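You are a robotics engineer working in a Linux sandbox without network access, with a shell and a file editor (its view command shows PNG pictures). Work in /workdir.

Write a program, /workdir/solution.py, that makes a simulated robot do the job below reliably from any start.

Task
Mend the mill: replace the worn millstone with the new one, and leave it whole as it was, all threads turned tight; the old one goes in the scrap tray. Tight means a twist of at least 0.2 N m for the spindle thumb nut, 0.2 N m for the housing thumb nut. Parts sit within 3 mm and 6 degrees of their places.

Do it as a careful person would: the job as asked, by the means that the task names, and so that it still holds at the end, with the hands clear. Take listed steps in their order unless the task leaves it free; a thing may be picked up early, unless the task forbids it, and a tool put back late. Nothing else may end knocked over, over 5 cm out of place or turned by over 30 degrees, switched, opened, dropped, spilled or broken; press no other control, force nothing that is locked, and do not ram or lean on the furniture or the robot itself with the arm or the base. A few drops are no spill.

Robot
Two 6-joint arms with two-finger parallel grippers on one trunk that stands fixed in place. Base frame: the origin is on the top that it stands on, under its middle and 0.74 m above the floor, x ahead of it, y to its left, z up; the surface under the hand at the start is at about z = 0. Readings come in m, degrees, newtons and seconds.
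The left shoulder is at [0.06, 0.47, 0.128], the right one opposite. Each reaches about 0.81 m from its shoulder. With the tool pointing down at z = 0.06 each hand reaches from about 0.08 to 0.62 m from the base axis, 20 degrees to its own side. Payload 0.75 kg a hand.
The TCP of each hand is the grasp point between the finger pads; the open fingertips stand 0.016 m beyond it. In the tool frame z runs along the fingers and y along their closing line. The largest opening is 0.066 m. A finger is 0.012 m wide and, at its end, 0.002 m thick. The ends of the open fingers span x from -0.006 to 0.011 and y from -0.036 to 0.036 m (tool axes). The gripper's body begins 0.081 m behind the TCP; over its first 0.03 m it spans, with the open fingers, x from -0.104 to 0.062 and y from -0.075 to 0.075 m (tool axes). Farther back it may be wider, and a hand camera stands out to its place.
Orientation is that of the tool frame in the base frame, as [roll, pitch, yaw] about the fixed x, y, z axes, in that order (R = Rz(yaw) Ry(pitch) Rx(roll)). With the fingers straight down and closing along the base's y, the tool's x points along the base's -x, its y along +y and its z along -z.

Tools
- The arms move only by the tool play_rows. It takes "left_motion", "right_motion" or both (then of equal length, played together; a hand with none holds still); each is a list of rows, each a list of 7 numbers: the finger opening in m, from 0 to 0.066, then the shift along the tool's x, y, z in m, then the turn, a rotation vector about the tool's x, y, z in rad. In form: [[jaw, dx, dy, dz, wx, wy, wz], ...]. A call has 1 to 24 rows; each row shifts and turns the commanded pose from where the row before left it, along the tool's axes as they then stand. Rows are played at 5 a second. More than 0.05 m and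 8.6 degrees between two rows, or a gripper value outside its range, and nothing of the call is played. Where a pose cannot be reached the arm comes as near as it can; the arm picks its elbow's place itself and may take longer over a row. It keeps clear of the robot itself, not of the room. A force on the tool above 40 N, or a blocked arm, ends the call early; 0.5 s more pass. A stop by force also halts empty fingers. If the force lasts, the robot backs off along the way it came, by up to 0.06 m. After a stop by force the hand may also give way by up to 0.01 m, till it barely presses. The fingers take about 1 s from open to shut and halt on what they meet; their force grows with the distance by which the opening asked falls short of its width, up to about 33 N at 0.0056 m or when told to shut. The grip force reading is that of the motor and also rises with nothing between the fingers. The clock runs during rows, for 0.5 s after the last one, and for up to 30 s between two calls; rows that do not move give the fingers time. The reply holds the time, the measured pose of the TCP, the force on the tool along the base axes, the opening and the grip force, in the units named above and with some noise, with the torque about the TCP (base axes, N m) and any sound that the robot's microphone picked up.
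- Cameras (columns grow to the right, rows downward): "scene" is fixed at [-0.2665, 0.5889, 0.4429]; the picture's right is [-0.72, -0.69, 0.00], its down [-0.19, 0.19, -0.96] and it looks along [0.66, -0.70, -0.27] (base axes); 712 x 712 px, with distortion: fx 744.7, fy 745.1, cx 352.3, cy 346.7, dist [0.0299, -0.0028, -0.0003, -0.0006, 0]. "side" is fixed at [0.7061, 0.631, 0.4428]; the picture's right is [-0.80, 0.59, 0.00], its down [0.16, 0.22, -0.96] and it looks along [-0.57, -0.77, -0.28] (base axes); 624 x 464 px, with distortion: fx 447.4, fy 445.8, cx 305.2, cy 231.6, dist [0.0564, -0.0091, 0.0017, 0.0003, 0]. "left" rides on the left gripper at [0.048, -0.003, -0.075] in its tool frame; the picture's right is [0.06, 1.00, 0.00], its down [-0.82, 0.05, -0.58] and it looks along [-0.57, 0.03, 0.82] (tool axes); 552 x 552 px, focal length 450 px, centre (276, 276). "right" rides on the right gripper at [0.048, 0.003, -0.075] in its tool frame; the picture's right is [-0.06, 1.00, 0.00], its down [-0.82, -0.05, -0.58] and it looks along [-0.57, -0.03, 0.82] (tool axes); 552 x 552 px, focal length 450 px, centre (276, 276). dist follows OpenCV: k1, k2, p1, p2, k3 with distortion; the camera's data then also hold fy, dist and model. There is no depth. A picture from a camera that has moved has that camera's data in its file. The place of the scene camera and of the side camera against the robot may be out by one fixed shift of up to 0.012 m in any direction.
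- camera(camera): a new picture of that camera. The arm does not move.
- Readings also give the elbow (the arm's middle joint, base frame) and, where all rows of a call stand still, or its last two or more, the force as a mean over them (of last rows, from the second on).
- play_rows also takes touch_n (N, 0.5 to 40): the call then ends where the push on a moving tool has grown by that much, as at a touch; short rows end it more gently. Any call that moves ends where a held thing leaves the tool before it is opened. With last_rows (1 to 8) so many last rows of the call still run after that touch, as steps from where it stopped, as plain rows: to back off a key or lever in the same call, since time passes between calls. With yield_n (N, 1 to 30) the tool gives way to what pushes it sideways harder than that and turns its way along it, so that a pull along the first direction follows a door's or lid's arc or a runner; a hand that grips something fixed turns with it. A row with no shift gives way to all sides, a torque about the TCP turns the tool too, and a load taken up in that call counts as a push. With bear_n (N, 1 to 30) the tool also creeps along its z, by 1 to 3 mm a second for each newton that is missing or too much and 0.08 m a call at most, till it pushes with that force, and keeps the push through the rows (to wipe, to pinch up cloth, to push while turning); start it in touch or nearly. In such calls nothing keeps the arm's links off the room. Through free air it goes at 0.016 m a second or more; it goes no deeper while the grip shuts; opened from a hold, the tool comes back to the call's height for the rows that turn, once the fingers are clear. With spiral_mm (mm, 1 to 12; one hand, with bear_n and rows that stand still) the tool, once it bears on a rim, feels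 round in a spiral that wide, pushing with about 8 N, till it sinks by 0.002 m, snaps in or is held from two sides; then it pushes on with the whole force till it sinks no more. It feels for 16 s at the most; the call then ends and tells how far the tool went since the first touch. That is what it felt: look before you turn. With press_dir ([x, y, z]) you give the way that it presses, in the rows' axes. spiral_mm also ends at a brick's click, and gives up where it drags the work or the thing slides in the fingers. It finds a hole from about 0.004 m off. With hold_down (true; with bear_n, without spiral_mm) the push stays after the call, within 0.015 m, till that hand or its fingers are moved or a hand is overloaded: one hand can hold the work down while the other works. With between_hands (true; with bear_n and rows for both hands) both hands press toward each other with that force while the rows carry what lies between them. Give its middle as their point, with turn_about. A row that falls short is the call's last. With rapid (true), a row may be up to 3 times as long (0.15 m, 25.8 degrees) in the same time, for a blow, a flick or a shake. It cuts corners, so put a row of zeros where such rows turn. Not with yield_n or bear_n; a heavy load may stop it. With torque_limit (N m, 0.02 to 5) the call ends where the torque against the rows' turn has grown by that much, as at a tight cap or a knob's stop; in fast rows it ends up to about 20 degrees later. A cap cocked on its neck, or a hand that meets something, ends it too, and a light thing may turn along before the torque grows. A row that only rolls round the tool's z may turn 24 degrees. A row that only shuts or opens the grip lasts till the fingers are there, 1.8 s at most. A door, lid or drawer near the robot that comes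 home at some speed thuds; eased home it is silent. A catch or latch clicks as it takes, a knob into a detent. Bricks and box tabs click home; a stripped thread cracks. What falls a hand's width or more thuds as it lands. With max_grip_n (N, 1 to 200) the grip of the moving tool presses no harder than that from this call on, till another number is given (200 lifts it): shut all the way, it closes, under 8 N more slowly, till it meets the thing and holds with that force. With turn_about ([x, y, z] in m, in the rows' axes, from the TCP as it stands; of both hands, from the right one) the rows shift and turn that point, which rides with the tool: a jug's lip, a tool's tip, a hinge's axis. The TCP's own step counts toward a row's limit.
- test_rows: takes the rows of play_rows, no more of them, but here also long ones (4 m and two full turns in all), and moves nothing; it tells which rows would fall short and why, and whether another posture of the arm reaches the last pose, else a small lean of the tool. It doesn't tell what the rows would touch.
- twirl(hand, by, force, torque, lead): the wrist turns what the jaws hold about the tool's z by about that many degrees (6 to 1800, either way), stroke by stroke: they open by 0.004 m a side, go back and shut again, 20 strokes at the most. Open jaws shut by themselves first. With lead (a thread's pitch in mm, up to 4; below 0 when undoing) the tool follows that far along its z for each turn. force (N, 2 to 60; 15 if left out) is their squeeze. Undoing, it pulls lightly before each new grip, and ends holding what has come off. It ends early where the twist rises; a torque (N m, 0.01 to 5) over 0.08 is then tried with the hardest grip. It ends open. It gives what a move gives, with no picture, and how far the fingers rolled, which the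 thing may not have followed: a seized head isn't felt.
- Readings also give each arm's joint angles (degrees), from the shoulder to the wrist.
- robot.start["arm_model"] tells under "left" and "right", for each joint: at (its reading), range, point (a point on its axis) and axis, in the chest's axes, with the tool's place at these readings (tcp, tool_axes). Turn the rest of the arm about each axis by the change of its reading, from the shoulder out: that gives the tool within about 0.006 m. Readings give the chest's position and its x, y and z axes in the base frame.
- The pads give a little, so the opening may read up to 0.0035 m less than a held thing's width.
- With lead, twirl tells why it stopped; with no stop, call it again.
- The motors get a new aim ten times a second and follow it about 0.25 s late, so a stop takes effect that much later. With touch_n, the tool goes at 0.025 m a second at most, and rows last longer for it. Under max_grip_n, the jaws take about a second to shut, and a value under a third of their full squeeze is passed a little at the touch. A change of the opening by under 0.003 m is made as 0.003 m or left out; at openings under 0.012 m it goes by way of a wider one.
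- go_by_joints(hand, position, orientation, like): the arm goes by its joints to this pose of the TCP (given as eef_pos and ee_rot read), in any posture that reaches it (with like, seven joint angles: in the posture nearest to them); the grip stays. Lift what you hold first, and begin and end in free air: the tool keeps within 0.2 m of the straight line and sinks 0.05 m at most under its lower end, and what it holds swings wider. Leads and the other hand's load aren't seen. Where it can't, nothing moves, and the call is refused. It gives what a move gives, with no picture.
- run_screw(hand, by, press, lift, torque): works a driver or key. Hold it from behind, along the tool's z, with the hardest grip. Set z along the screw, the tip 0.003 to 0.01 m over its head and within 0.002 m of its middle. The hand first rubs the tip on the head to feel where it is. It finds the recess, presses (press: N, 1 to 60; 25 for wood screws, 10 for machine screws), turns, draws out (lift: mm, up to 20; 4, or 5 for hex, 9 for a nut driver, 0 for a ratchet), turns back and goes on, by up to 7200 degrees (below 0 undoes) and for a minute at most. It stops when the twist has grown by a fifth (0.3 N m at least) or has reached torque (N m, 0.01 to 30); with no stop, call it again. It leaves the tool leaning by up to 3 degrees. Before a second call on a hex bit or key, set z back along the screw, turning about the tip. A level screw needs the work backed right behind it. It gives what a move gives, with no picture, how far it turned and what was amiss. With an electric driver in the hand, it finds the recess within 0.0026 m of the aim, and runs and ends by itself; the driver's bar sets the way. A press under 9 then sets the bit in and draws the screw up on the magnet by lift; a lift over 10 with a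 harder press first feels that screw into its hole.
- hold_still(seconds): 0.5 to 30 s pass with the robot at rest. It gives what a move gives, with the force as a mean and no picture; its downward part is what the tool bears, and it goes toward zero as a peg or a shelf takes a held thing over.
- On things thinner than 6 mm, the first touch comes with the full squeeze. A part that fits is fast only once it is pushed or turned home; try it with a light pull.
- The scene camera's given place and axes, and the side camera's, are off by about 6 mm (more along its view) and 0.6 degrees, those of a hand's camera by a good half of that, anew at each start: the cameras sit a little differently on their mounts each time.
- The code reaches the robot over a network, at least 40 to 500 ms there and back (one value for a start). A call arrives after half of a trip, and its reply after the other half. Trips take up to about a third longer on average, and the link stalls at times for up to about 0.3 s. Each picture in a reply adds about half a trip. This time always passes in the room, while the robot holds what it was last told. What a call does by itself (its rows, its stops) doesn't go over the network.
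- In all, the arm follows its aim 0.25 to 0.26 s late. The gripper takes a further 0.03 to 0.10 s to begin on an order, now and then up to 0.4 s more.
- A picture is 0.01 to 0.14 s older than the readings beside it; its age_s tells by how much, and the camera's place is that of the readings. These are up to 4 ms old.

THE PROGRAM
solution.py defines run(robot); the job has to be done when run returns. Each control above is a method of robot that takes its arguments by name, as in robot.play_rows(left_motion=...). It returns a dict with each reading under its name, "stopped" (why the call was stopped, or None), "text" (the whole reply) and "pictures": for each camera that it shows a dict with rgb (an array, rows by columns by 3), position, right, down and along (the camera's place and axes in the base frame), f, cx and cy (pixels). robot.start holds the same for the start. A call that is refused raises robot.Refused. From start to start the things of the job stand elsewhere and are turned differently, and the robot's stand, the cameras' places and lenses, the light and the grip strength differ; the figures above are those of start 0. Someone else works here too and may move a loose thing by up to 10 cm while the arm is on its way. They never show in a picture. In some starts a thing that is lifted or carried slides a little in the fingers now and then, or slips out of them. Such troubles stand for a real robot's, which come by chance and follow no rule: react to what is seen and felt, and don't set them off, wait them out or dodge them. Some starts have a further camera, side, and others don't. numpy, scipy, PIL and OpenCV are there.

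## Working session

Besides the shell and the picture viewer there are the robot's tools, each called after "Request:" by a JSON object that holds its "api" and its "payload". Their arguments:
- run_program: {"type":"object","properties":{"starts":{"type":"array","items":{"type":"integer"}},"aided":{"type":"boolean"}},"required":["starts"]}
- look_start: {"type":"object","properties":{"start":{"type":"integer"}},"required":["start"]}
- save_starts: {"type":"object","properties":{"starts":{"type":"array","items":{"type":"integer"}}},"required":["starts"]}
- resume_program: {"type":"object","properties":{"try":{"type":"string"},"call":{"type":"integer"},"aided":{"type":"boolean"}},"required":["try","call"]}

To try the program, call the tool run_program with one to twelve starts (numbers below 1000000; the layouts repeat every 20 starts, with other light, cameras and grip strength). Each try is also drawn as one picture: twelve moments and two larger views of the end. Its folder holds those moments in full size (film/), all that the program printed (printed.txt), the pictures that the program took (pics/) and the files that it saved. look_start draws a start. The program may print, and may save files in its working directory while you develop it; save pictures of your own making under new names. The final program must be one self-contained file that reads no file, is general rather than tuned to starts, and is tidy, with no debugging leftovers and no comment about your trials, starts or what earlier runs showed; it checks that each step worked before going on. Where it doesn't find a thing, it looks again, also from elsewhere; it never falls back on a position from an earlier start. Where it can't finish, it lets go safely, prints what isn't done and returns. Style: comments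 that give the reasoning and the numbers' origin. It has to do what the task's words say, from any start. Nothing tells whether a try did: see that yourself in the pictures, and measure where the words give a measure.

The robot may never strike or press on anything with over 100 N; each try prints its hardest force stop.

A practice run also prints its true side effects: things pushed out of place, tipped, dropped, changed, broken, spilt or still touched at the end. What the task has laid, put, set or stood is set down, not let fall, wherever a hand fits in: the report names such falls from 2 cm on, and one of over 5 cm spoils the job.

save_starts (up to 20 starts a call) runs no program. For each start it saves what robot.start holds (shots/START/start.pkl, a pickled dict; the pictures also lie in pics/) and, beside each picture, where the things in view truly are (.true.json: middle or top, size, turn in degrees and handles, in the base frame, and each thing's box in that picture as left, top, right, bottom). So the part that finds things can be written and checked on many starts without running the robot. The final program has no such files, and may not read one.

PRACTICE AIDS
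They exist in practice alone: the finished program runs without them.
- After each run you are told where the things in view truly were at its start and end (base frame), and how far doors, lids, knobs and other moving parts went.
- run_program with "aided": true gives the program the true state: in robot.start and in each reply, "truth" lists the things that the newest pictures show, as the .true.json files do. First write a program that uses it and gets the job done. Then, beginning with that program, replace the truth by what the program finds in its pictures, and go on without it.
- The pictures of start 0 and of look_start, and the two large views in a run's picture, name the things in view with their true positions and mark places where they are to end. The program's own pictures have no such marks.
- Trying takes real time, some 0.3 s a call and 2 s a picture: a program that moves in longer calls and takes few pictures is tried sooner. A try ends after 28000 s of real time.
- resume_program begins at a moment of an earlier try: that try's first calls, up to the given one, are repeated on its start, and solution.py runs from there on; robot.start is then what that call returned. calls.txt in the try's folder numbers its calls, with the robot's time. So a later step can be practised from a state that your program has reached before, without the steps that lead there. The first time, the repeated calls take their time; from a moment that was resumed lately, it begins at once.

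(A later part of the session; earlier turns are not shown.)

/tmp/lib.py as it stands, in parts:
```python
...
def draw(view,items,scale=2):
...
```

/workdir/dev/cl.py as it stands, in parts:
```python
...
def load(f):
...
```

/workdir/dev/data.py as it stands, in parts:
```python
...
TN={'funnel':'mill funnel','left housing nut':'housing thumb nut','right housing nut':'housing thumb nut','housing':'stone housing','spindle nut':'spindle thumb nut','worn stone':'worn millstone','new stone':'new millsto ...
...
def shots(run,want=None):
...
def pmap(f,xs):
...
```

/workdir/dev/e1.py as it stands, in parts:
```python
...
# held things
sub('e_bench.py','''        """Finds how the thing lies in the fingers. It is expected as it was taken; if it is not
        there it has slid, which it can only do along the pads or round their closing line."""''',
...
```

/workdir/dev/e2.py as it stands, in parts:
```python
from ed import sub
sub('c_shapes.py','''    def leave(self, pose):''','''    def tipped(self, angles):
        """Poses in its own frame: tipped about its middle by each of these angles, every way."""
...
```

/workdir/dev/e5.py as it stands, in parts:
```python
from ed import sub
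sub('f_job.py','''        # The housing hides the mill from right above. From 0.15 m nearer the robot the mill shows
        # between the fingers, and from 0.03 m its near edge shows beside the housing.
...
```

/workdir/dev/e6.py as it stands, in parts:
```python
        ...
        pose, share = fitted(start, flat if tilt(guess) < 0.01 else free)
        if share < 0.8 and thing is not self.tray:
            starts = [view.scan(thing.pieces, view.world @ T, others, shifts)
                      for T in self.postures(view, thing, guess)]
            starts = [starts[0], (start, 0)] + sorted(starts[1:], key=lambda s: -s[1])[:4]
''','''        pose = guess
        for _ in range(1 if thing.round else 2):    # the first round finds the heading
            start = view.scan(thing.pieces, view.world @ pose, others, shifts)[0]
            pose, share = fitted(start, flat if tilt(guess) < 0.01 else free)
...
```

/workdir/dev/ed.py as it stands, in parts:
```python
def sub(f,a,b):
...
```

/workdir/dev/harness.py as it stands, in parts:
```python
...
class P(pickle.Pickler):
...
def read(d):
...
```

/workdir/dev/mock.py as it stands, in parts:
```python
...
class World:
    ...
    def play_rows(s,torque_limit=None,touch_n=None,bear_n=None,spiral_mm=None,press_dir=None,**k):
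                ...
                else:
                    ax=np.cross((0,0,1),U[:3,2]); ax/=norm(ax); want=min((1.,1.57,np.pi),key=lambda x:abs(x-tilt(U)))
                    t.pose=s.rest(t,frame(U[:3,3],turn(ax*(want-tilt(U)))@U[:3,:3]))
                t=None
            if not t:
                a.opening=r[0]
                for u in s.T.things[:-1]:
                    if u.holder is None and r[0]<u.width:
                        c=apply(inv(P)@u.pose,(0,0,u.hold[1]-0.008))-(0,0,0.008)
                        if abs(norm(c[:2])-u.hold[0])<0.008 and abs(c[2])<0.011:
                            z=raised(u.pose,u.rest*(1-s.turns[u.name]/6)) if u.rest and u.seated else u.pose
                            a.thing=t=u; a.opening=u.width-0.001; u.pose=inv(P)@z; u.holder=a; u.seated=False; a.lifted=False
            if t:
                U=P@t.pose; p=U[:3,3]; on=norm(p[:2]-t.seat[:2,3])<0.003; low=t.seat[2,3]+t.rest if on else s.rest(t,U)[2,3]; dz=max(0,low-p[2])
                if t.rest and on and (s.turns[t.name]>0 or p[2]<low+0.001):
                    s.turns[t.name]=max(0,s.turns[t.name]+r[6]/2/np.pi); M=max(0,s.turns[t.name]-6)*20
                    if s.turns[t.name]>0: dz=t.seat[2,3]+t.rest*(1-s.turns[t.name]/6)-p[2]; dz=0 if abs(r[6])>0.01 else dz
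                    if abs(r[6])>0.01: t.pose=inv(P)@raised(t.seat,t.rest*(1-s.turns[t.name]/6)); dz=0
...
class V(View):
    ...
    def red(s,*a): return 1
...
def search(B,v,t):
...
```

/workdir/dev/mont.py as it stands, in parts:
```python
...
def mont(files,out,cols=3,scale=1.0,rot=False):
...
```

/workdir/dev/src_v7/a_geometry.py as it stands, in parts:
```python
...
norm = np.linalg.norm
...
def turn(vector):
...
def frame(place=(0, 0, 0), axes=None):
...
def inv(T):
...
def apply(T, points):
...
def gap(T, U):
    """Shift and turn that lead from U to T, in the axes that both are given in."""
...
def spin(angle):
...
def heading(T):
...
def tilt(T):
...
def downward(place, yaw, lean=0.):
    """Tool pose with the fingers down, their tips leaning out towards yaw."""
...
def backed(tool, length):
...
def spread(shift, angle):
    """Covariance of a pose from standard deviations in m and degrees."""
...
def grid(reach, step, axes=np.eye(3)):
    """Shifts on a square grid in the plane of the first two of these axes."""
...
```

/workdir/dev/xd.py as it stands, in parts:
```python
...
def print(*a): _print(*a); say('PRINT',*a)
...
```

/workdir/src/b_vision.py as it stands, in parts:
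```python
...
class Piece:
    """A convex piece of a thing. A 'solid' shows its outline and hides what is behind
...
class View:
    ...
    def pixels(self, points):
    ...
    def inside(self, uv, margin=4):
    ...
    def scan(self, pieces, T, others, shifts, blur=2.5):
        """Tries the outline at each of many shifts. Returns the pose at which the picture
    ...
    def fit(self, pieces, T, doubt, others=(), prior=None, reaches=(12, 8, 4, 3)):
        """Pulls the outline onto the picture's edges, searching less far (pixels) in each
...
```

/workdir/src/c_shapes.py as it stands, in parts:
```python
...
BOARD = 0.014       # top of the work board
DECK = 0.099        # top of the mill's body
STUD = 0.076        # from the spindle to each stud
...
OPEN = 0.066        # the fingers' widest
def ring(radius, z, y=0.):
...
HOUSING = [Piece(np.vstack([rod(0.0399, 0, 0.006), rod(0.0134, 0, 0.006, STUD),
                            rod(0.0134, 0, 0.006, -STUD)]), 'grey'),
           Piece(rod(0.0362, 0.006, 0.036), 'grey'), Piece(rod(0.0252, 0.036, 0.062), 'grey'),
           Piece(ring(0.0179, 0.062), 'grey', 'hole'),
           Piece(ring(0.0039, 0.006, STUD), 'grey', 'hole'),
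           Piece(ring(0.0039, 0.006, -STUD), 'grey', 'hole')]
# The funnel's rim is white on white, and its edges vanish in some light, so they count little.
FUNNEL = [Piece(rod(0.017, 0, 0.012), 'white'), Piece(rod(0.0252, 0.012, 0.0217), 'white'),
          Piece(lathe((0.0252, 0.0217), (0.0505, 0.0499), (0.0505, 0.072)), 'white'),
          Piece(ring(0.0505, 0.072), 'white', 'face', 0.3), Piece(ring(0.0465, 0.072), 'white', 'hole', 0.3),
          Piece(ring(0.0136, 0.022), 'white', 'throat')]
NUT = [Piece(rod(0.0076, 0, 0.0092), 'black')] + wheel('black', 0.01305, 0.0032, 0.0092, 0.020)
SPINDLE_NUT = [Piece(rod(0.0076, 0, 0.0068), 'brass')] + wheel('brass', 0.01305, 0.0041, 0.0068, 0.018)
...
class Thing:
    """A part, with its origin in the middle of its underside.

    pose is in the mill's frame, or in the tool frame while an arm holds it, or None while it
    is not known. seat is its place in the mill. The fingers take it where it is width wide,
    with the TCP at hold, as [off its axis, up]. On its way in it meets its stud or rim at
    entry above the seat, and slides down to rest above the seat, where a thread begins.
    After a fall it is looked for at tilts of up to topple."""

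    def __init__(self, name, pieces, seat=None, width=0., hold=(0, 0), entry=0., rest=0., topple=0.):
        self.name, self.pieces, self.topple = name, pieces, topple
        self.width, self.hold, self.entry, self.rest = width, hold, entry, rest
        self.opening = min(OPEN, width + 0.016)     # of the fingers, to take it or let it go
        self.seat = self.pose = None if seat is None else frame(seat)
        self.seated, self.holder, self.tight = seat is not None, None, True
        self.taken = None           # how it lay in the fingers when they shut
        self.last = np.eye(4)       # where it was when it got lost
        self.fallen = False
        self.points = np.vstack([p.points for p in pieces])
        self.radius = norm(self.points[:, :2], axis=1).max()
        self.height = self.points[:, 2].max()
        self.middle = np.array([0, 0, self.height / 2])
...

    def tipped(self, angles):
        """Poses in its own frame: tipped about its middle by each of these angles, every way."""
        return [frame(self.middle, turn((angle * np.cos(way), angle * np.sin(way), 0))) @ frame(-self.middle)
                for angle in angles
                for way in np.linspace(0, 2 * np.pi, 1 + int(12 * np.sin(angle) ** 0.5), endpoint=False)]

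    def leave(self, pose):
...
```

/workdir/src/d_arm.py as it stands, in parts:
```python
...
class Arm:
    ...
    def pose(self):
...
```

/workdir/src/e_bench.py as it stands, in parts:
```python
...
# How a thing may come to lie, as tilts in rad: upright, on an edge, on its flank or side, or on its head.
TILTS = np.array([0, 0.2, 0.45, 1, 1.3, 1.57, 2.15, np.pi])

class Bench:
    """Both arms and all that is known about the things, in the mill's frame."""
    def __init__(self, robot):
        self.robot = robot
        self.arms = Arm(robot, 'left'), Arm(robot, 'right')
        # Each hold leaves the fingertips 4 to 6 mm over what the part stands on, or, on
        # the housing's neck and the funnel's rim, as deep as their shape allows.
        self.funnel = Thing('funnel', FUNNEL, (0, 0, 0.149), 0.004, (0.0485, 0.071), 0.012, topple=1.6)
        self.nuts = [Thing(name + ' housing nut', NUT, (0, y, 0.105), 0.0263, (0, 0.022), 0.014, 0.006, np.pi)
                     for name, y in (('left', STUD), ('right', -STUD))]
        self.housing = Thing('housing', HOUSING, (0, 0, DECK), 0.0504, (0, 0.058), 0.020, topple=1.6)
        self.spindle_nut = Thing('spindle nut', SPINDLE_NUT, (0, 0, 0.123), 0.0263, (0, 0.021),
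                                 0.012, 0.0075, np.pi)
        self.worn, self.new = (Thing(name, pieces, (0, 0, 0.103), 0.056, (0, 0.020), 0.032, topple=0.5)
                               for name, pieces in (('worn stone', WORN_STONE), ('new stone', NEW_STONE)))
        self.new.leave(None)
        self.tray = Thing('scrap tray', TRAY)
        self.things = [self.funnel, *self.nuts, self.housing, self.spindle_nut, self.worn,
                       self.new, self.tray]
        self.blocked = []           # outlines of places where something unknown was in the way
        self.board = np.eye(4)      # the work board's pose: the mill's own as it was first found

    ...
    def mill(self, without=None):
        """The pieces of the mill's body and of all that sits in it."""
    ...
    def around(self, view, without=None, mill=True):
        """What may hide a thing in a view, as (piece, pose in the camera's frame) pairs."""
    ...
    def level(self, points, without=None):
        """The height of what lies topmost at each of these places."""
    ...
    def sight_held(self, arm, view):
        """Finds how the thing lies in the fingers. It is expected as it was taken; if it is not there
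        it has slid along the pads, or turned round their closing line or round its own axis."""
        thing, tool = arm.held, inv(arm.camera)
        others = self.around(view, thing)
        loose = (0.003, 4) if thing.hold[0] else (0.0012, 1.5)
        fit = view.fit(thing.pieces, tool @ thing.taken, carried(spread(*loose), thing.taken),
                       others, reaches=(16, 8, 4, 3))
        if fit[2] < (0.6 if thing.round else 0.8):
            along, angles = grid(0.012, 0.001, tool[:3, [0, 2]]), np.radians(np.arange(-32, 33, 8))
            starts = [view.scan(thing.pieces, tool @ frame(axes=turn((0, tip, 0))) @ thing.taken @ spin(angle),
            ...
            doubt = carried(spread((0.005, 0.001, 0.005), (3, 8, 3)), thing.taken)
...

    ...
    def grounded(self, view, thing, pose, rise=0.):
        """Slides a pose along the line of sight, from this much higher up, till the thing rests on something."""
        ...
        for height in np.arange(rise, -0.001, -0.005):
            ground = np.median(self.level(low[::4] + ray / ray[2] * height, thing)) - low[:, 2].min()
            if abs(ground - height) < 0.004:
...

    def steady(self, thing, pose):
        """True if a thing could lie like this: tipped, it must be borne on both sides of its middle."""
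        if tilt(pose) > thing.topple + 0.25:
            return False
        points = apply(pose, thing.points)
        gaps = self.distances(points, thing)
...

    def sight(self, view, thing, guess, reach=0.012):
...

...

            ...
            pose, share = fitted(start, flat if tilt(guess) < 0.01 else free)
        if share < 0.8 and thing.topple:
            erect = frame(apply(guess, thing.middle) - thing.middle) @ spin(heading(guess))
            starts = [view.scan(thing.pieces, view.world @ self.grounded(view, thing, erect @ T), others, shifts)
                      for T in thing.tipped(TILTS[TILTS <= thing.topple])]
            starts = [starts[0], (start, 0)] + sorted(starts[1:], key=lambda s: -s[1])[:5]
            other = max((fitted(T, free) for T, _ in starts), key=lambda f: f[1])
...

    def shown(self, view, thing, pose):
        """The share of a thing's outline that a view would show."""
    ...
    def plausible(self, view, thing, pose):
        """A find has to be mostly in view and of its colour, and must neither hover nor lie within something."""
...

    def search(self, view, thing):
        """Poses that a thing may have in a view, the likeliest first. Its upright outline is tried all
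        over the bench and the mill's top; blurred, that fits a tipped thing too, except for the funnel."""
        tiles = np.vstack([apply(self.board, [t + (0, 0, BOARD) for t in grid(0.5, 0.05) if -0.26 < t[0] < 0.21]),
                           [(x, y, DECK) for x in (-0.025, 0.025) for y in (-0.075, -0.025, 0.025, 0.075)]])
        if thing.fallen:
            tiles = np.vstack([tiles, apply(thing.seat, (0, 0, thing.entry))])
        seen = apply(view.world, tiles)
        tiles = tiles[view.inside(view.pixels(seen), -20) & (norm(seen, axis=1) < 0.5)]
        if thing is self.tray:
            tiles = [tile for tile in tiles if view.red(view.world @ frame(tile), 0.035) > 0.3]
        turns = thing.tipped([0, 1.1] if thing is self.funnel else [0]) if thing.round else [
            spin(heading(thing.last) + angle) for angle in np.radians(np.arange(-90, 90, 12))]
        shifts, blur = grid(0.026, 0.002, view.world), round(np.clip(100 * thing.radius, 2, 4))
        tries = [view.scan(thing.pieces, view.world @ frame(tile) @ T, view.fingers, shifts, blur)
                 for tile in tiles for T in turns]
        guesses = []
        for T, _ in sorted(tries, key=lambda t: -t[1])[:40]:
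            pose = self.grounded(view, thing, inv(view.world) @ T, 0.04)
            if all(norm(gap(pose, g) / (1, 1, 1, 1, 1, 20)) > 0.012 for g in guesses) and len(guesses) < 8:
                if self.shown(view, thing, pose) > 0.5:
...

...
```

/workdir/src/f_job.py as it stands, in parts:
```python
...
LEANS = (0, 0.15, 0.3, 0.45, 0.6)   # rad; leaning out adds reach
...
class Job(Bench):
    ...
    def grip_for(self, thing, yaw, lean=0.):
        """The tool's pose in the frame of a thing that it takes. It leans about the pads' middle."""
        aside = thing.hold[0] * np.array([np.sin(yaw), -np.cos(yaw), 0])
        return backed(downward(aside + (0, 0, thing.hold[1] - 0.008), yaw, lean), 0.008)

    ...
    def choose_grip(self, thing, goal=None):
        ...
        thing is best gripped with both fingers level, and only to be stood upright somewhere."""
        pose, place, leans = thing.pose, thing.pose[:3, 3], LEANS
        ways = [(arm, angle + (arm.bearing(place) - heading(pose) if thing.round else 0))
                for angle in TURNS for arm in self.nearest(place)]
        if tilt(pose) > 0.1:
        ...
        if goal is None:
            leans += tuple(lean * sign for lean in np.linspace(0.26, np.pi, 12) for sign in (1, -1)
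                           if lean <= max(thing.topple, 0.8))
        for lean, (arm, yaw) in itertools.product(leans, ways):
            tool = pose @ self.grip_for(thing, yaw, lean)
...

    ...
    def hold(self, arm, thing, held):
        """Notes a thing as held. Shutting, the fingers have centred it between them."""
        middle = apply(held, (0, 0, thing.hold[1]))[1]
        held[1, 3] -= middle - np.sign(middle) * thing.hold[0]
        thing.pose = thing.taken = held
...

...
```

View /workdir/dev/m.png

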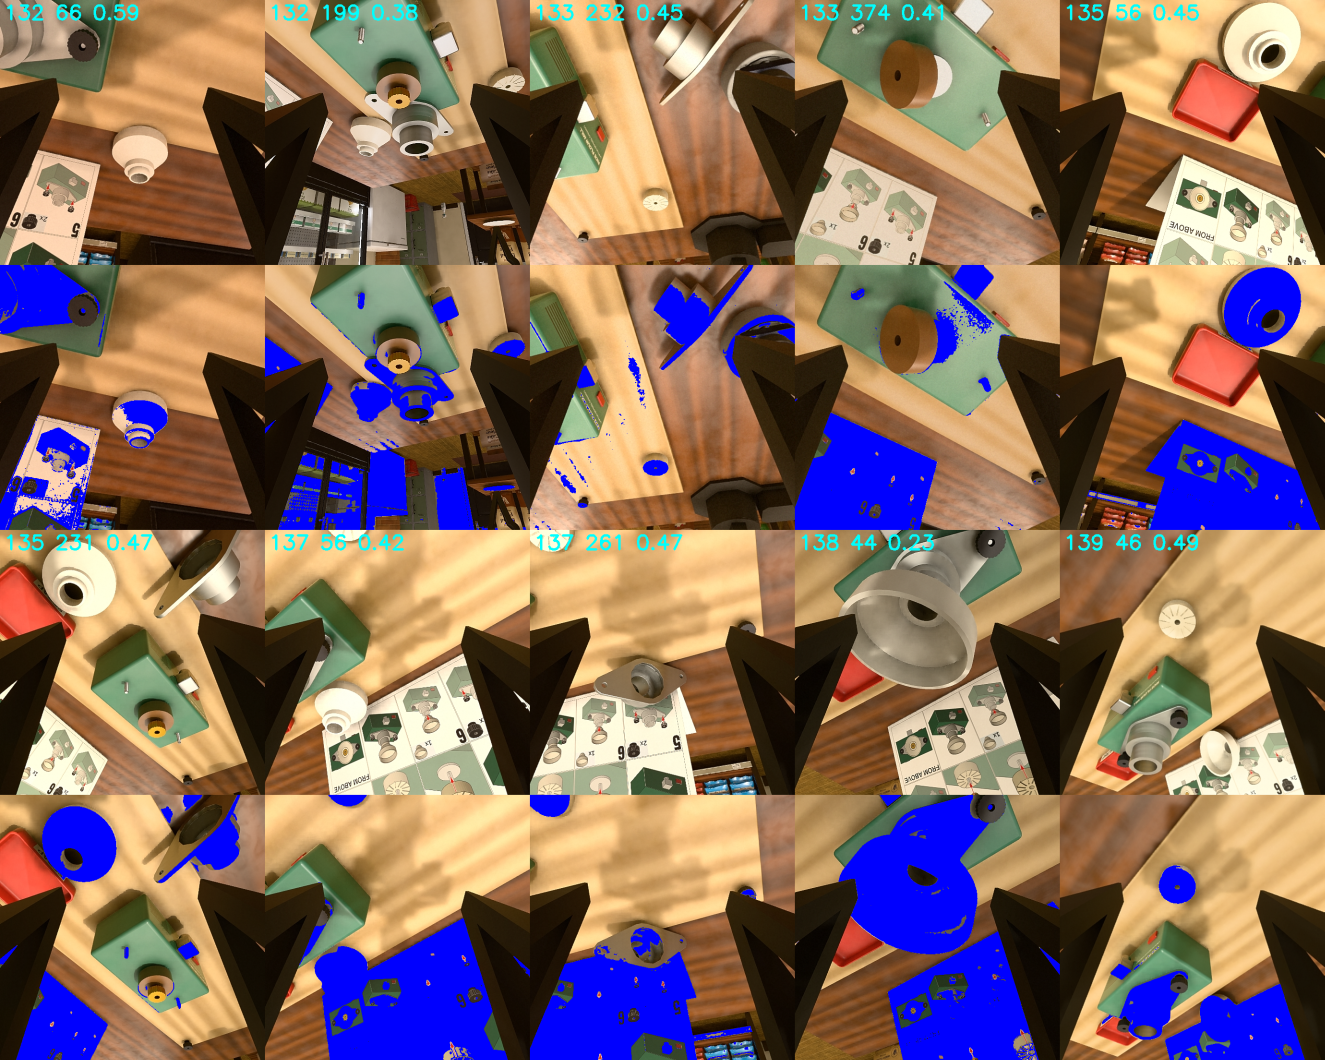

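```bash
cd /workdir/dev; export OMP_NUM_THREADS=1; python3 - <<'E'
from ed import sub
sub('c_shapes.py',"""           Piece(ring(0.0179, 0.062), 'grey', 'hole'),
           Piece(ring(0.0039, 0.006, STUD), 'grey', 'hole'),
           Piece(ring(0.0039, 0.006, -STUD), 'grey', 'hole')]
""","""           Piece(ring(0.0179, 0.062), 'grey', 'hole'),
           *(Piece(ring(0.0039, z, y), 'grey', 'hole') for y in (STUD, -STUD) for z in (0.006,))]
""")
sub('c_shapes.py',"""          Piece(ring(0.0136, 0.022), 'white', 'throat')]""","""          Piece(ring(0.0136, 0.022), 'white', 'throat'), Piece(ring(0.0136, 0), 'white', 'hole')]""")
sub('c_shapes.py',"""    is not known. seat is its place in the mill. The fingers take it where it is width wide,
    with the TCP at hold, as [off its axis, up]. On its way in it meets its stud or rim at
    entry above the seat, and slides down to rest above the seat, where a thread begins.
    After a fall it is looked for at tilts of up to topple.\"\"\"

    def __init__(self, name, pieces, seat=None, width=0., hold=(0, 0), entry=0., rest=0., topple=0.):
        self.name, self.pieces, self.topple = name, pieces, topple
        self.width, self.hold, self.entry, self.rest = width, hold, entry, rest
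        self.opening = min(OPEN, width + 0.016)     # of the fingers, to take it or let it go
""","""    is not known. seat is its place in the mill. A hold tells where the fingers take it: its
    width there, and the TCP's place off its axis and up; a second hold is for when it stands
    on its head. On its way in it meets its stud or rim at entry above the seat, and slides down
    to rest above the seat, where a thread begins. After a fall it is looked for at tilts.\"\"\"

    def __init__(self, name, pieces, seat=None, holds=((0, 0, 0),), entry=0., rest=0., tilts=(0,)):
        self.name, self.pieces, self.holds, self.entry, self.rest, self.tilts = name, pieces, holds, entry, rest, tilts
        self.use(holds[0])
""")
sub('c_shapes.py',"""    def tipped(self, angles):
        \"\"\"Poses in its own frame: tipped about its middle by each of these angles, every way.\"\"\"
        return [frame(self.middle, turn((angle * np.cos(way), angle * np.sin(way), 0))) @ frame(-self.middle)
                for angle in angles
                for way in np.linspace(0, 2 * np.pi, 1 + int(12 * np.sin(angle) ** 0.5), endpoint=False)]
""","""    def use(self, hold):
        self.width, self.aside, self.up = hold
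        self.opening = min(OPEN, self.width + 0.016)    # of the fingers, to take it or let it go

    def turned(self, vector):
        return frame(self.middle, turn(vector)) @ frame(-self.middle)

    def tipped(self, angles):
        \"\"\"Poses in its own frame: tipped about its middle by each of these angles, every way.\"\"\"
        return [self.turned((angle * np.cos(way), angle * np.sin(way), 0)) for angle in angles
                for way in np.linspace(0, 2 * np.pi, 1 + int(12 * np.sin(angle) ** 0.5), endpoint=False)]

    def postures(self):
        \"\"\"The ways in which it may lie. On its side, a long thing also rolls till one end is down.\"\"\"
        tilts = (0,) if self.taken is None else self.tilts
        if self.round:
            return self.tipped(tilts)
        headings = np.radians(np.arange(-96, 264, 12))
        return [spin(yaw) @ self.turned((0, angle, 0)) @ spin(roll) for angle in tilts
                for yaw, roll in itertools.product(*((headings, (-0.25, 0.25)) if 0 < angle < 3 else (headings[:15], [0])))]
""")
sub('e_bench.py',"""        self.funnel = Thing('funnel', FUNNEL, (0, 0, 0.149), 0.004, (0.0485, 0.071), 0.012, topple=1.6)
        self.nuts = [Thing(name + ' housing nut', NUT, (0, y, 0.105), 0.0263, (0, 0.022), 0.014, 0.006, np.pi)
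                     for name, y in (('left', STUD), ('right', -STUD))]
        self.housing = Thing('housing', HOUSING, (0, 0, DECK), 0.0504, (0, 0.058), 0.020, topple=1.6)
        self.spindle_nut = Thing('spindle nut', SPINDLE_NUT, (0, 0, 0.123), 0.0263, (0, 0.021),
                                 0.012, 0.0075, np.pi)
        self.worn, self.new = (Thing(name, pieces, (0, 0, 0.103), 0.056, (0, 0.020), 0.032, topple=0.5)
""","""        self.funnel = Thing('funnel', FUNNEL, (0, 0, 0.149), [(0.004, 0.0485, 0.071), (0.0504, 0, 0.020)], 0.012,
                            tilts=(0, 1.1, np.pi))
        self.nuts = [Thing(name + ' housing nut', NUT, (0, y, 0.105), [(0.0263, 0, 0.022)], 0.014, 0.006)
                     for name, y in (('left', STUD), ('right', -STUD))]
        self.housing = Thing('housing', HOUSING, (0, 0, DECK), [(0.0504, 0, 0.058)], 0.020, tilts=(0, 1.75))
        self.spindle_nut = Thing('spindle nut', SPINDLE_NUT, (0, 0, 0.123), [(0.0263, 0, 0.021)], 0.012, 0.0075)
        self.worn, self.new = (Thing(name, pieces, (0, 0, 0.103), [(0.056, 0, 0.020)], 0.032, tilts=(0, 0.9, 1.57))
""")
sub('e_bench.py',"loose = (0.003, 4) if thing.hold[0] else","loose = (0.003, 4) if thing.aside else")
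sub('e_bench.py',"np.median(self.level(low[::4] + ray / ray[2] * height, thing))","np.quantile(self.level(low[::4] + ray / ray[2] * height, thing), 0.7, method='nearest')")
sub('e_bench.py',"""        if tilt(pose) > thing.topple + 0.25:
            return False
""","")
sub('e_bench.py',"""        if share < 0.8 and thing.topple:
            erect = frame(apply(guess, thing.middle) - thing.middle) @ spin(heading(guess))
            starts = [view.scan(thing.pieces, view.world @ self.grounded(view, thing, erect @ T), others, shifts)
                      for T in thing.tipped(TILTS[TILTS <= thing.topple])]
""","""        if share < 0.8 and thing is not self.tray:
            if thing.rest:      # a nut's blurred outline is much the same however it lies
                poses = frame(apply(guess, thing.middle) - thing.middle) @ thing.tipped(TILTS)
            else:
                poses = guess @ thing.tipped(TILTS[:3])
            starts = [view.scan(thing.pieces, view.world @ self.grounded(view, thing, T), others, shifts) for T in poses]
""")
sub('e_bench.py',"""TILTS = np.array([0, 0.2, 0.45, 1, 1.3, 1.57, 2.15, np.pi])""","""TILTS = (0, 0.2, 0.45, 1, 1.57, 2.15, np.pi)""")
s=open('../src/e_bench.py').read(); a=s.index('    def search(self'); b=s.index('        guesses = []')
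s=s[:a]+'''    def search(self, view, thing):
        """Poses that a thing may have in a view, the likeliest first. Its blurred outline is tried
        in each of its postures, all over the bench and the mill's top."""
        size = 0.1 if thing in (self.funnel, self.housing) else 0.05
        tiles = np.vstack([apply(self.board, [t + (0, 0, BOARD) for t in grid(0.5, size) if -0.26 < t[0] < 0.21]),
                           [t + (0, 0, DECK) for t in grid(0.1, size) if abs(t[0]) < 0.06]])
        if thing.fallen:
            tiles = np.vstack([tiles, apply(thing.seat, (0, 0, thing.entry))])
        seen = apply(view.world, tiles + thing.middle)
        tiles = tiles[view.inside(view.pixels(seen), -500 * size) & (norm(seen, axis=1) < 0.5)]
        if thing is self.tray:
            tiles = [tile for tile in tiles if view.red(view.world @ frame(tile), 0.035) > 0.3]
        shifts, blur = grid(0.52 * size, size / 25, view.world), round(np.clip(100 * thing.radius, 2, 4))
        tries = [view.scan(thing.pieces, view.world @ frame(tile) @ T, view.fingers, shifts, blur)
                 for T in thing.postures() for tile in tiles]
'''+s[b:]
s=s.replace("""            if all(norm(gap(pose, g) / (1, 1, 1, 1, 1, 20)) > 0.012 for g in guesses) and len(guesses) < 8:""","""            if all(norm(gap(pose, g) / (1, 1, 1, 40, 40, 40)) > 0.012 for g in guesses) and len(guesses) < 8:""")
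open('../src/e_bench.py','w').write(s)
sub('f_job.py',"""        aside = thing.hold[0] * np.array([np.sin(yaw), -np.cos(yaw), 0])
        return backed(downward(aside + (0, 0, thing.hold[1] - 0.008), yaw, lean), 0.008)""","""        aside = thing.aside * np.array([np.sin(yaw), -np.cos(yaw), 0])
        return backed(downward(aside + (0, 0, thing.up - 0.008), yaw, lean), 0.008)""")
sub('f_job.py',"""        pose, place, leans = thing.pose, thing.pose[:3, 3], LEANS
""","""        pose, place, leans = thing.pose, thing.pose[:3, 3], LEANS
        thing.use(thing.holds[-1 if tilt(pose) > 2 else 0])
""")
sub('f_job.py',"""            leans += tuple(lean * sign for lean in np.linspace(0.26, np.pi, 12) for sign in (1, -1)
                           if lean <= max(thing.topple, 0.8))
""","""            leans += tuple(lean * sign for lean in np.linspace(0.26, np.pi, 12) for sign in (1, -1))
""")
sub('f_job.py',"""        middle = apply(held, (0, 0, thing.hold[1]))[1]
        held[1, 3] -= middle - np.sign(middle) * thing.hold[0]""","""        middle = apply(held, (0, 0, thing.up))[1]
        held[1, 3] -= middle - np.sign(middle) * thing.aside""")
E
grep -n 'topple\|\.hold\[' ../src/*.py; sed -i 's/u\.hold\[1\]/u.up/; s/u\.hold\[0\]/u.aside/' mock.py mock_v.py
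cat > t51.py <<'E'
"search over the collected set. usage: t51.py set filter per-case"
from data import *
import collections
R=pickle.load(open(sys.argv[1],'rb')); D=collections.defaultdict(list)
for r in R:
    if any(all(w in f'{r[0]} {r[2]} t{r[3][2]}' for w in f.split('+')) for f in sys.argv[2].split(',')) and r[4]>0.8 and r[5]<0.42: D[r[0],r[2],r[3][2]].append(r)
def one(k):
    rs=D[k][:int(sys.argv[3])]; c=rs[0][3]; out=[]; t0=time.time()
    for n,B,v,T in shots(k[0],[r[1] for r in rs]):
        t=[t for t in B.things if t.name==k[1]][0]; t.fallen=True; F=B.search(v,t)
        ok=[norm(apply(P,t.middle)-c[0])<0.02 and (t.rest>0 or min(abs(np.degrees(tilt(P))-c[2]),abs(180-np.degrees(tilt(P))-c[2]) if 'stone' in t.name else 99)<14) for P in F]
        out.append(f'{n}:'+(''.join('+' if o else 'x' for o in ok[:3]) or '-'))
    return f'{k[0][-3:]} {k[1]} {k[2]} {np.round(c[0],2)} {(time.time()-t0)/len(rs):.0f}s '+' '.join(out)
if __name__=='__main__':
    with multiprocessing.Pool(2) as P:
        for r in P.imap(one,list(D)): print(r,flush=True)
E
timeout 575 python3 t51.py set19.pkl funnel 5
```

```text
132 funnel 168 [0.19 0.19 0.04] 9s 48:+ 62:+ 66:+ 68:+ 70:+
133 funnel 57 [-0.17 -0.22  0.03] 7s 67:-
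134 funnel 170 [0.19 0.24 0.04] 9s 48:+ 60:+ 64:+ 66:+ 68:+
135 funnel 180 [-0.03 -0.22  0.05] 9s 54:+ 56:+ 58:+ 60:+ 64:+
136 funnel 180 [-0.05 -0.31  0.05] 7s 65:+ 83:+
137 funnel 180 [ 0.14 -0.05  0.05] 10s 44:+ 70:+ 80:+ 90:++
138 funnel 23 [ 0.   -0.01  0.19] 9s 38:- 41:- 44:x 48:-
138 funnel 180 [-0.23 -0.02  0.04] 7s 86:+ 94:+
139 funnel 57 [ 0.22 -0.01  0.03] 9s 61:- 88:- 96:+
```

```bash
cd /workdir/dev; export OMP_NUM_THREADS=1; timeout 578 python3 t51.py set19.pkl " housing t,worn" 5
```

```text
132 housing 0 [0.02 0.09 0.13] 16s 194:+ 204:+ 214:+ 220:+ 230:+
133 housing 97 [-0.21 -0.04  0.04] 15s 224:- 236:- 250:-
133 worn stone 52 [ 0.   -0.02  0.13] 10s 369:x+x 372:- 374:- 377:xxx 380:-
134 housing 3 [0.   0.02 0.15] 16s 232:- 235:- 238:- 240:- 242:-
134 worn stone 25 [ 0.02 -0.07  0.12] 9s 375:- 378:- 381:+x 394:xx 402:-
135 housing 98 [-0.18 -0.12  0.04] 15s 239:- 251:- 255:-
135 worn stone 0 [ 0.01 -0.05  0.11] 10s 354:+x 357:+ 359:+ 365:+
136 housing 17 [-0.02 -0.11  0.13] 18s 260:- 264:- 266:- 270:- 274:-
137 housing 110 [0.17 0.2  0.05] 12s 261:- 289:- 295:-
137 worn stone 90 [-0.03 -0.04  0.13] 10s 372:++ 375:++x 378:++x 385:++ 388:++
138 housing 25 [-0.02  0.    0.14] 15s 211:- 214:- 216:- 218:- 229:-
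138 worn stone 0 [ 0.03 -0.09  0.11] 9s 345:+ 348:+x 351:+x 356:+
139 housing 0 [0.   0.   0.13] 16s 196:- 199:- 202:- 228:x 238:x
```

```bash
cd /workdir/dev; export OMP_NUM_THREADS=1; cat > t52.py <<'E'
"debug search. usage: t52.py run:name:call ..."
from data import *
def one(arg):
    run,name,n=arg.split(':'); out=[]
    for n,B,v,T in shots('019_start'+run if len(run)==3 else run,[int(n)]):
        t=[t for t in B.things if t.name.startswith(name)][0]; t.fallen=True; c,yaw,tl=T[TN[t.name]][0]; out.append(f'== {arg} true {c} tilt {tl} yaw {np.degrees(yaw):.0f}')
        S=Bench.sight; d=lambda P:f'{np.round((apply(P,t.middle)-c)*1e3)} t{np.degrees(tilt(P)):.0f} h{np.degrees(heading(P)):.0f}'
        def sight(B,view,thing,guess,reach=0.012):
            r=S(B,view,thing,guess,reach); sc=view.scan(t.pieces,view.world@guess,view.fingers,grid(0.004,0.002,view.world),4)[1]
            out.append(f'  {d(guess)} sc {sc:.2f} -> {d(r[0])} {r[1]:.2f} {B.plausible(view,t,r[0])}'); return r
        Bench.sight=sight; B.search(v,t); Bench.sight=S
        oth=B.around(v,t); st=[]
        for way in np.radians(np.arange(0,360,15)):
            for own in ([0] if t.round else np.radians(np.arange(0,180,12))):
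                P=frame(c-t.middle)@spin(way)@t.turned((0,np.radians(tl),0))@spin(own)
                st.append(v.scan(t.pieces,v.world@P,oth,grid(0.008,0.002,v.world),4))
        st.sort(key=lambda s:-s[1]); f=max((v.fit(t.pieces,s[0],spread(0.005,8),oth,reaches=(24,18,12,8,4,3)) for s in st[:6]),key=lambda f:f[2]); P=inv(v.world)@f[0]
        sc=v.scan(t.pieces,f[0],v.fingers,grid(0.004,0.002,v.world),4)[1]
        out.append(f'  BEST {d(P)} share {f[2]:.2f} sc {sc:.2f} steady {B.steady(t,P)} plaus {B.plausible(v,t,P)} shown {B.shown(v,t,P):.2f} ear z {P[2,1]:.2f} grounded {d(B.grounded(v,t,P))}')
        return '\n'.join(out),draw(v,[(t.pieces,f[0],oth)],1)
if __name__=='__main__':
    R=pmap(one,sys.argv[1:])
    for r in R: print(r[0])
    mont([r[1] for r in R],'/workdir/dev/m.png',3,0.8)
E
timeout 578 python3 t52.py 133:housing:236 134:housing:240 135:housing:239 136:housing:264 137:housing:261 138:housing:229
```

```text
== 133:housing:236 true [-0.21 -0.04  0.04] tilt 97 yaw -48
  [176. -52.  99.] t100 h98 sc 0.13 -> [179. -26. 103.] t96 h98 0.53 False
  [-3.  2.  0.] t100 h-50 sc 0.67 -> [-2. -1. -0.] t99 h-49 0.39 True
  [159. -75. 123.] t100 h22 sc 0.18 -> [163. -87. 124.] t99 h22 0.00 False
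  [149. -70. 123.] t100 h86 sc 0.17 -> [134. -68. 124.] t100 h83 0.00 False
  [149. -77. 123.] t100 h110 sc 0.10 -> [155. -79. 125.] t99 h112 0.00 False
  [137. -92. 141.] t100 h10 sc 0.26 -> [138. -91. 142.] t100 h9 0.00 False
  [ 137. -103.  141.] t100 h-38 sc 0.40 -> [139. -82. 142.] t99 h-31 0.52 False
  [-7. 22.  0.] t100 h-178 sc 0.63 -> [-2. 23. -1.] t99 h-174 0.50 True
  BEST [-2. -1. -0.] t96 h136 share 0.46 sc 0.70 steady True plaus True shown 0.63 ear z 0.22 grounded [-2. -2.  1.] t96 h136
== 134:housing:240 true [0.   0.02 0.15] tilt 3 yaw 8
  [-93.  16. -18.] t100 h-118 sc 0.39 -> [-103.   17.  -14.] t95 h-115 0.00 False
  [-49. 113. -18.] t100 h-122 sc 0.26 -> [-49.  96. -12.] t94 h-122 0.21 False
  [-95.  97.   6.] t100 h142 sc 0.27 -> [-110.   85.    2.] t104 h135 0.00 False
  [-85.  77. -18.] t100 h146 sc 0.18 -> [-95.  66. -19.] t102 h143 0.00 False
  [ 222.  108. -117.] t100 h-122 sc 0.44 -> [ 216.  109. -114.] t99 h-127 0.00 True
  [-88.  38. -18.] t100 h158 sc 0.28 -> [-75.  30. -16.] t103 h160 0.00 False
  [-110.   26.  -19.] t100 h154 sc 0.44 -> [-120.   14.  -16.] t100 h164 0.00 False
  [-68. 107.   6.] t100 h-14 sc 0.21 -> [-74. 130.   5.] t100 h-7 0.11 False
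  BEST [-1.  2.  1.] t3 h-172 share 0.90 sc 0.60 steady True plaus True shown 1.00 ear z 0.05 grounded [ 18. -27. -19.] t3 h-172
== 135:housing:239 true [-0.17 -0.12  0.04] tilt 98 yaw -78
  [150.  63.  99.] t100 h50 sc 0.57 -> [157.  56.  97.] t104 h52 0.55 False
  [ 128. -109.   14.] t100 h-122 sc 0.36 -> [127. -90.  16.] t98 h-125 0.17 False
  [119. 105.  99.] t100 h134 sc 0.59 -> [114. 108.  95.] t106 h136 0.34 True
  [147. -73.  14.] t100 h-38 sc 0.61 -> [147. -67.  12.] t103 h-44 0.00 False
  [142.  51.  99.] t100 h38 sc 0.72 -> [153.  42. 103.] t92 h36 0.51 False
  [ 128. -109.   14.] t100 h-94 sc 0.38 -> [124. -98.  16.] t97 h-94 0.16 False
  [ 84.  -5. 141.] t100 h-2 sc 0.20 -> [ 97.  -9. 142.] t100 h-3 0.27 False
  [124. -97.  14.] t100 h158 sc 0.51 -> [ 122. -102.   13.] t101 h158 0.24 True
  BEST [ 3. -6. -0.] t99 h78 share 0.31 sc 0.57 steady True plaus True shown 1.00 ear z 0.94 grounded [ -4. -27.  45.] t99 h78
== 136:housing:264 true [-0.02 -0.11  0.13] tilt 17 yaw 24
  [-36. 101.   5.] t100 h106 sc 0.28 -> [-27.  88.   5.] t104 h104 0.17 True
  [ 50. -53. -69.] t100 h-110 sc 0.35 -> [ 65. -46. -67.] t98 h-109 0.15 True
  [-63. 104.   5.] t100 h94 sc 0.31 -> [-80.  95.   5.] t100 h100 0.00 False
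  [-63. 115.   3.] t100 h82 sc 0.31 -> [-80. 107.   2.] t96 h82 0.00 False
  [-4. 69.  5.] t100 h-14 sc 0.54 -> [-4. 65.  8.] t96 h-9 0.35 True
  [ 86. -47. -76.] t100 h74 sc 0.46 -> [ 88. -32. -72.] t94 h72 0.00 False
  [-10. -33.   5.] t100 h10 sc 0.15 -> [  4. -22.   8.] t98 h9 0.18 False
  [-10. -33.   5.] t100 h62 sc 0.13 -> [ 52.  30. -82.] t110 h32 0.73 False
  BEST [-1. -0.  1.] t17 h23 share 0.78 sc 0.85 steady True plaus True shown 1.00 ear z 0.26 grounded [ 40.  47. -62.] t17 h23
== 137:housing:261 true [0.17 0.2  0.05] tilt 110 yaw 138
  [ 39. -96.   2.] t100 h-98 sc 0.36 -> [ 39. -95.   3.] t100 h-94 0.19 True
  [  39. -108.    2.] t100 h-86 sc 0.37 -> [  51. -106.   -0.] t105 h-85 0.21 True
  [ 35. -96.   2.] t100 h-46 sc 0.39 -> [ 33. -98.   2.] t99 h-41 0.24 True
  [146.  35.   2.] t100 h-22 sc 0.31 -> [134.  27.   3.] t100 h-22 0.00 True
  [160. -63. -12.] t100 h-46 sc 0.49 -> [146. -67. -12.] t102 h-46 0.22 True
  [150.  82.   2.] t100 h-10 sc 0.36 -> [145.  69.   2.] t100 h-10 0.00 False
  BEST [ 8. -1.  0.] t109 h-107 share 0.11 sc 0.19 steady True plaus True shown 1.00 ear z 0.82 grounded [ 0. 12. 33.] t109 h-107
== 138:housing:229 true [-0.02  0.    0.14] tilt 25 yaw -1
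  [10. 92. -9.] t100 h178 sc 0.28 -> [15. 86. -9.] t102 h173 0.12 True
  [ 277. -117. -108.] t100 h-134 sc 0.46 -> [ 280. -101. -107.] t100 h-135 0.00 False
  [18. 89. -9.] t100 h62 sc 0.27 -> [  3.  82. -11.] t101 h62 0.17 True
  [-1. 59. -9.] t100 h-26 sc 0.52 -> [ -1.  57. -13.] t103 h-21 0.28 True
  [ 18. 102.  -9.] t100 h-74 sc 0.41 -> [ 21.  94. -10.] t104 h-87 0.28 True
  [ 10. 102.  -9.] t100 h-166 sc 0.29 -> [ -4.  85. -15.] t107 h-160 0.27 True
  [-38.  89.  -9.] t100 h38 sc 0.35 -> [-53. 109. -10.] t103 h40 0.31 False
  [ 18. 102.  -9.] t100 h-34 sc 0.37 -> [ 22. 102.  -9.] t100 h-28 0.25 True
  BEST [ 0. -1.  0.] t25 h-1 share 0.95 sc 0.57 steady True plaus True shown 1.00 ear z 0.02 grounded [ 0. -2.  0.] t25 h-1
```

View /workdir/dev/m.png

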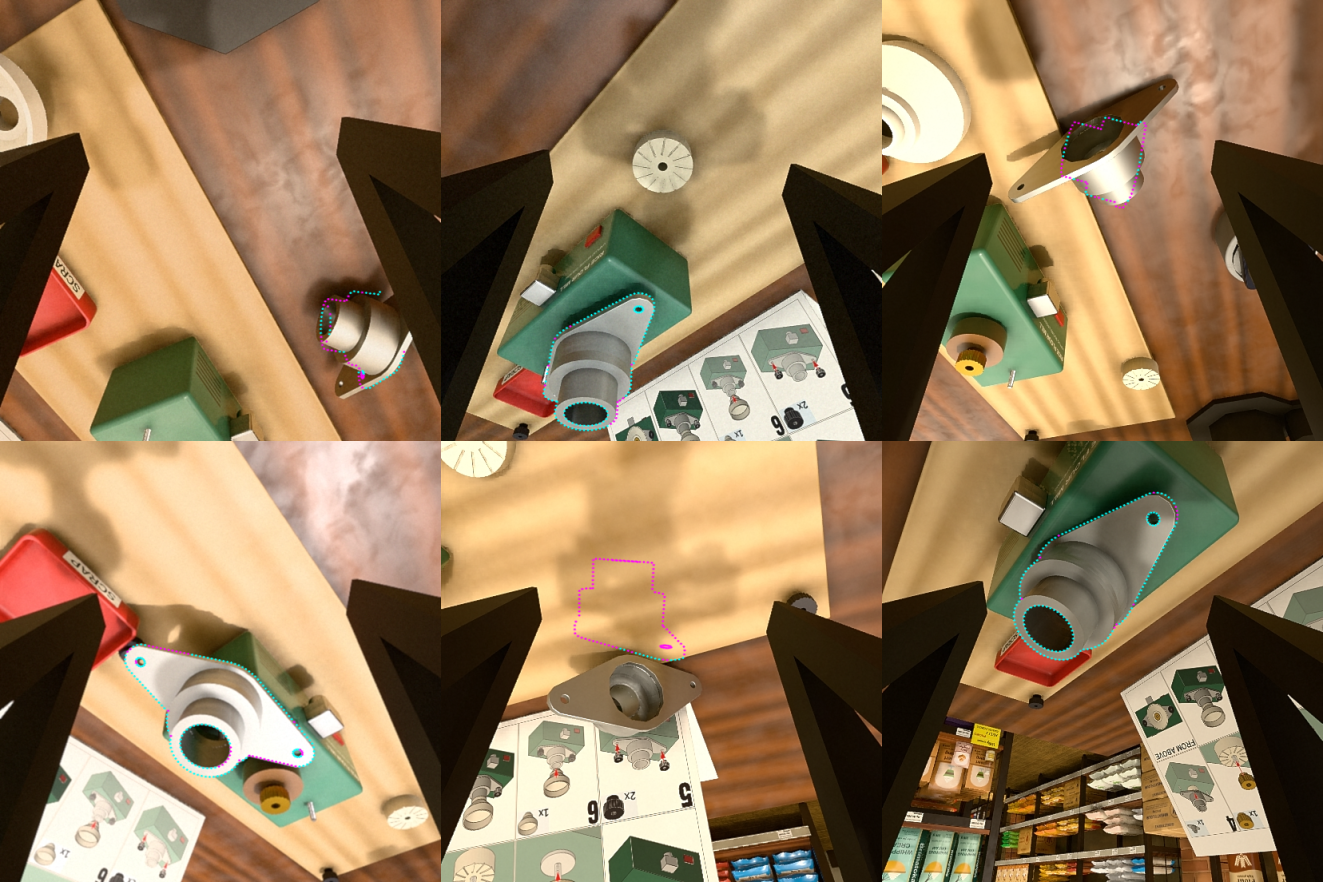

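```bash
cd /workdir && ls && ls dev src && wc -l src/*.py && diff -r dev/src_v7 src | wc -l
```

```text
dev
pics
runs
shots
solution.py
src
start0
dev:
__pycache__
all_scene.png
all_side.png
ba.py
ba2.py
build.py
cl.py
clean_013.py
clean_018.py
crop.py
data.py
drops.py
e1.py
e2.py
e3.py
e4.py
e5.py
e6.py
e7.py
e8.py
e9.py
ed.py
fake.py
fits1.pkl
fits3.pkl
harness.py
kin.py
lib.py
m.png
m1.png
mk19.py
mock.py
mock_v.py
model0.py
mont.py
pm.py
replay.py
set19.pkl
show.py
src_v1
src_v2
src_v3
src_v4
src_v5
src_v6
src_v7
sum.sh
t1.py
t10.py
t11.py
t12.py
t13.py
t14.py
t15.py
t16.py
t17.py
t18.py
t19.py
t2.py
t20.py
t21.py
t22.py
t23.out
t23.pkl
t23.py
t24.py
t25.py
t26.py
t27.py
t28.py
t29.py
t3.py
t30.pkl
t30.py
t31.py
t32.py
t33.pkl
t33.py
t34.py
t35.py
t4.py
t40.py
t41.py
t42.py
t43.py
t44.py
t45.py
t46.py
t47.py
t48.py
t49.py
t5.py
t50.py
t51.py
t52.py
t6.py
t7.py
t8.py
t9.py
v0.py
x1.py
x2.py
x3.py
x4.py
x5.py
x6.py
x7.py
x8.py
xc.py
xd.py
z1.png
z2.png

src:
a_geometry.py
b_vision.py
c_shapes.py
d_arm.py
e_bench.py
f_job.py
  120 src/a_geometry.py
  205 src/b_vision.py
  165 src/c_shapes.py
  248 src/d_arm.py
  388 src/e_bench.py
  502 src/f_job.py
 1628 total
283
```

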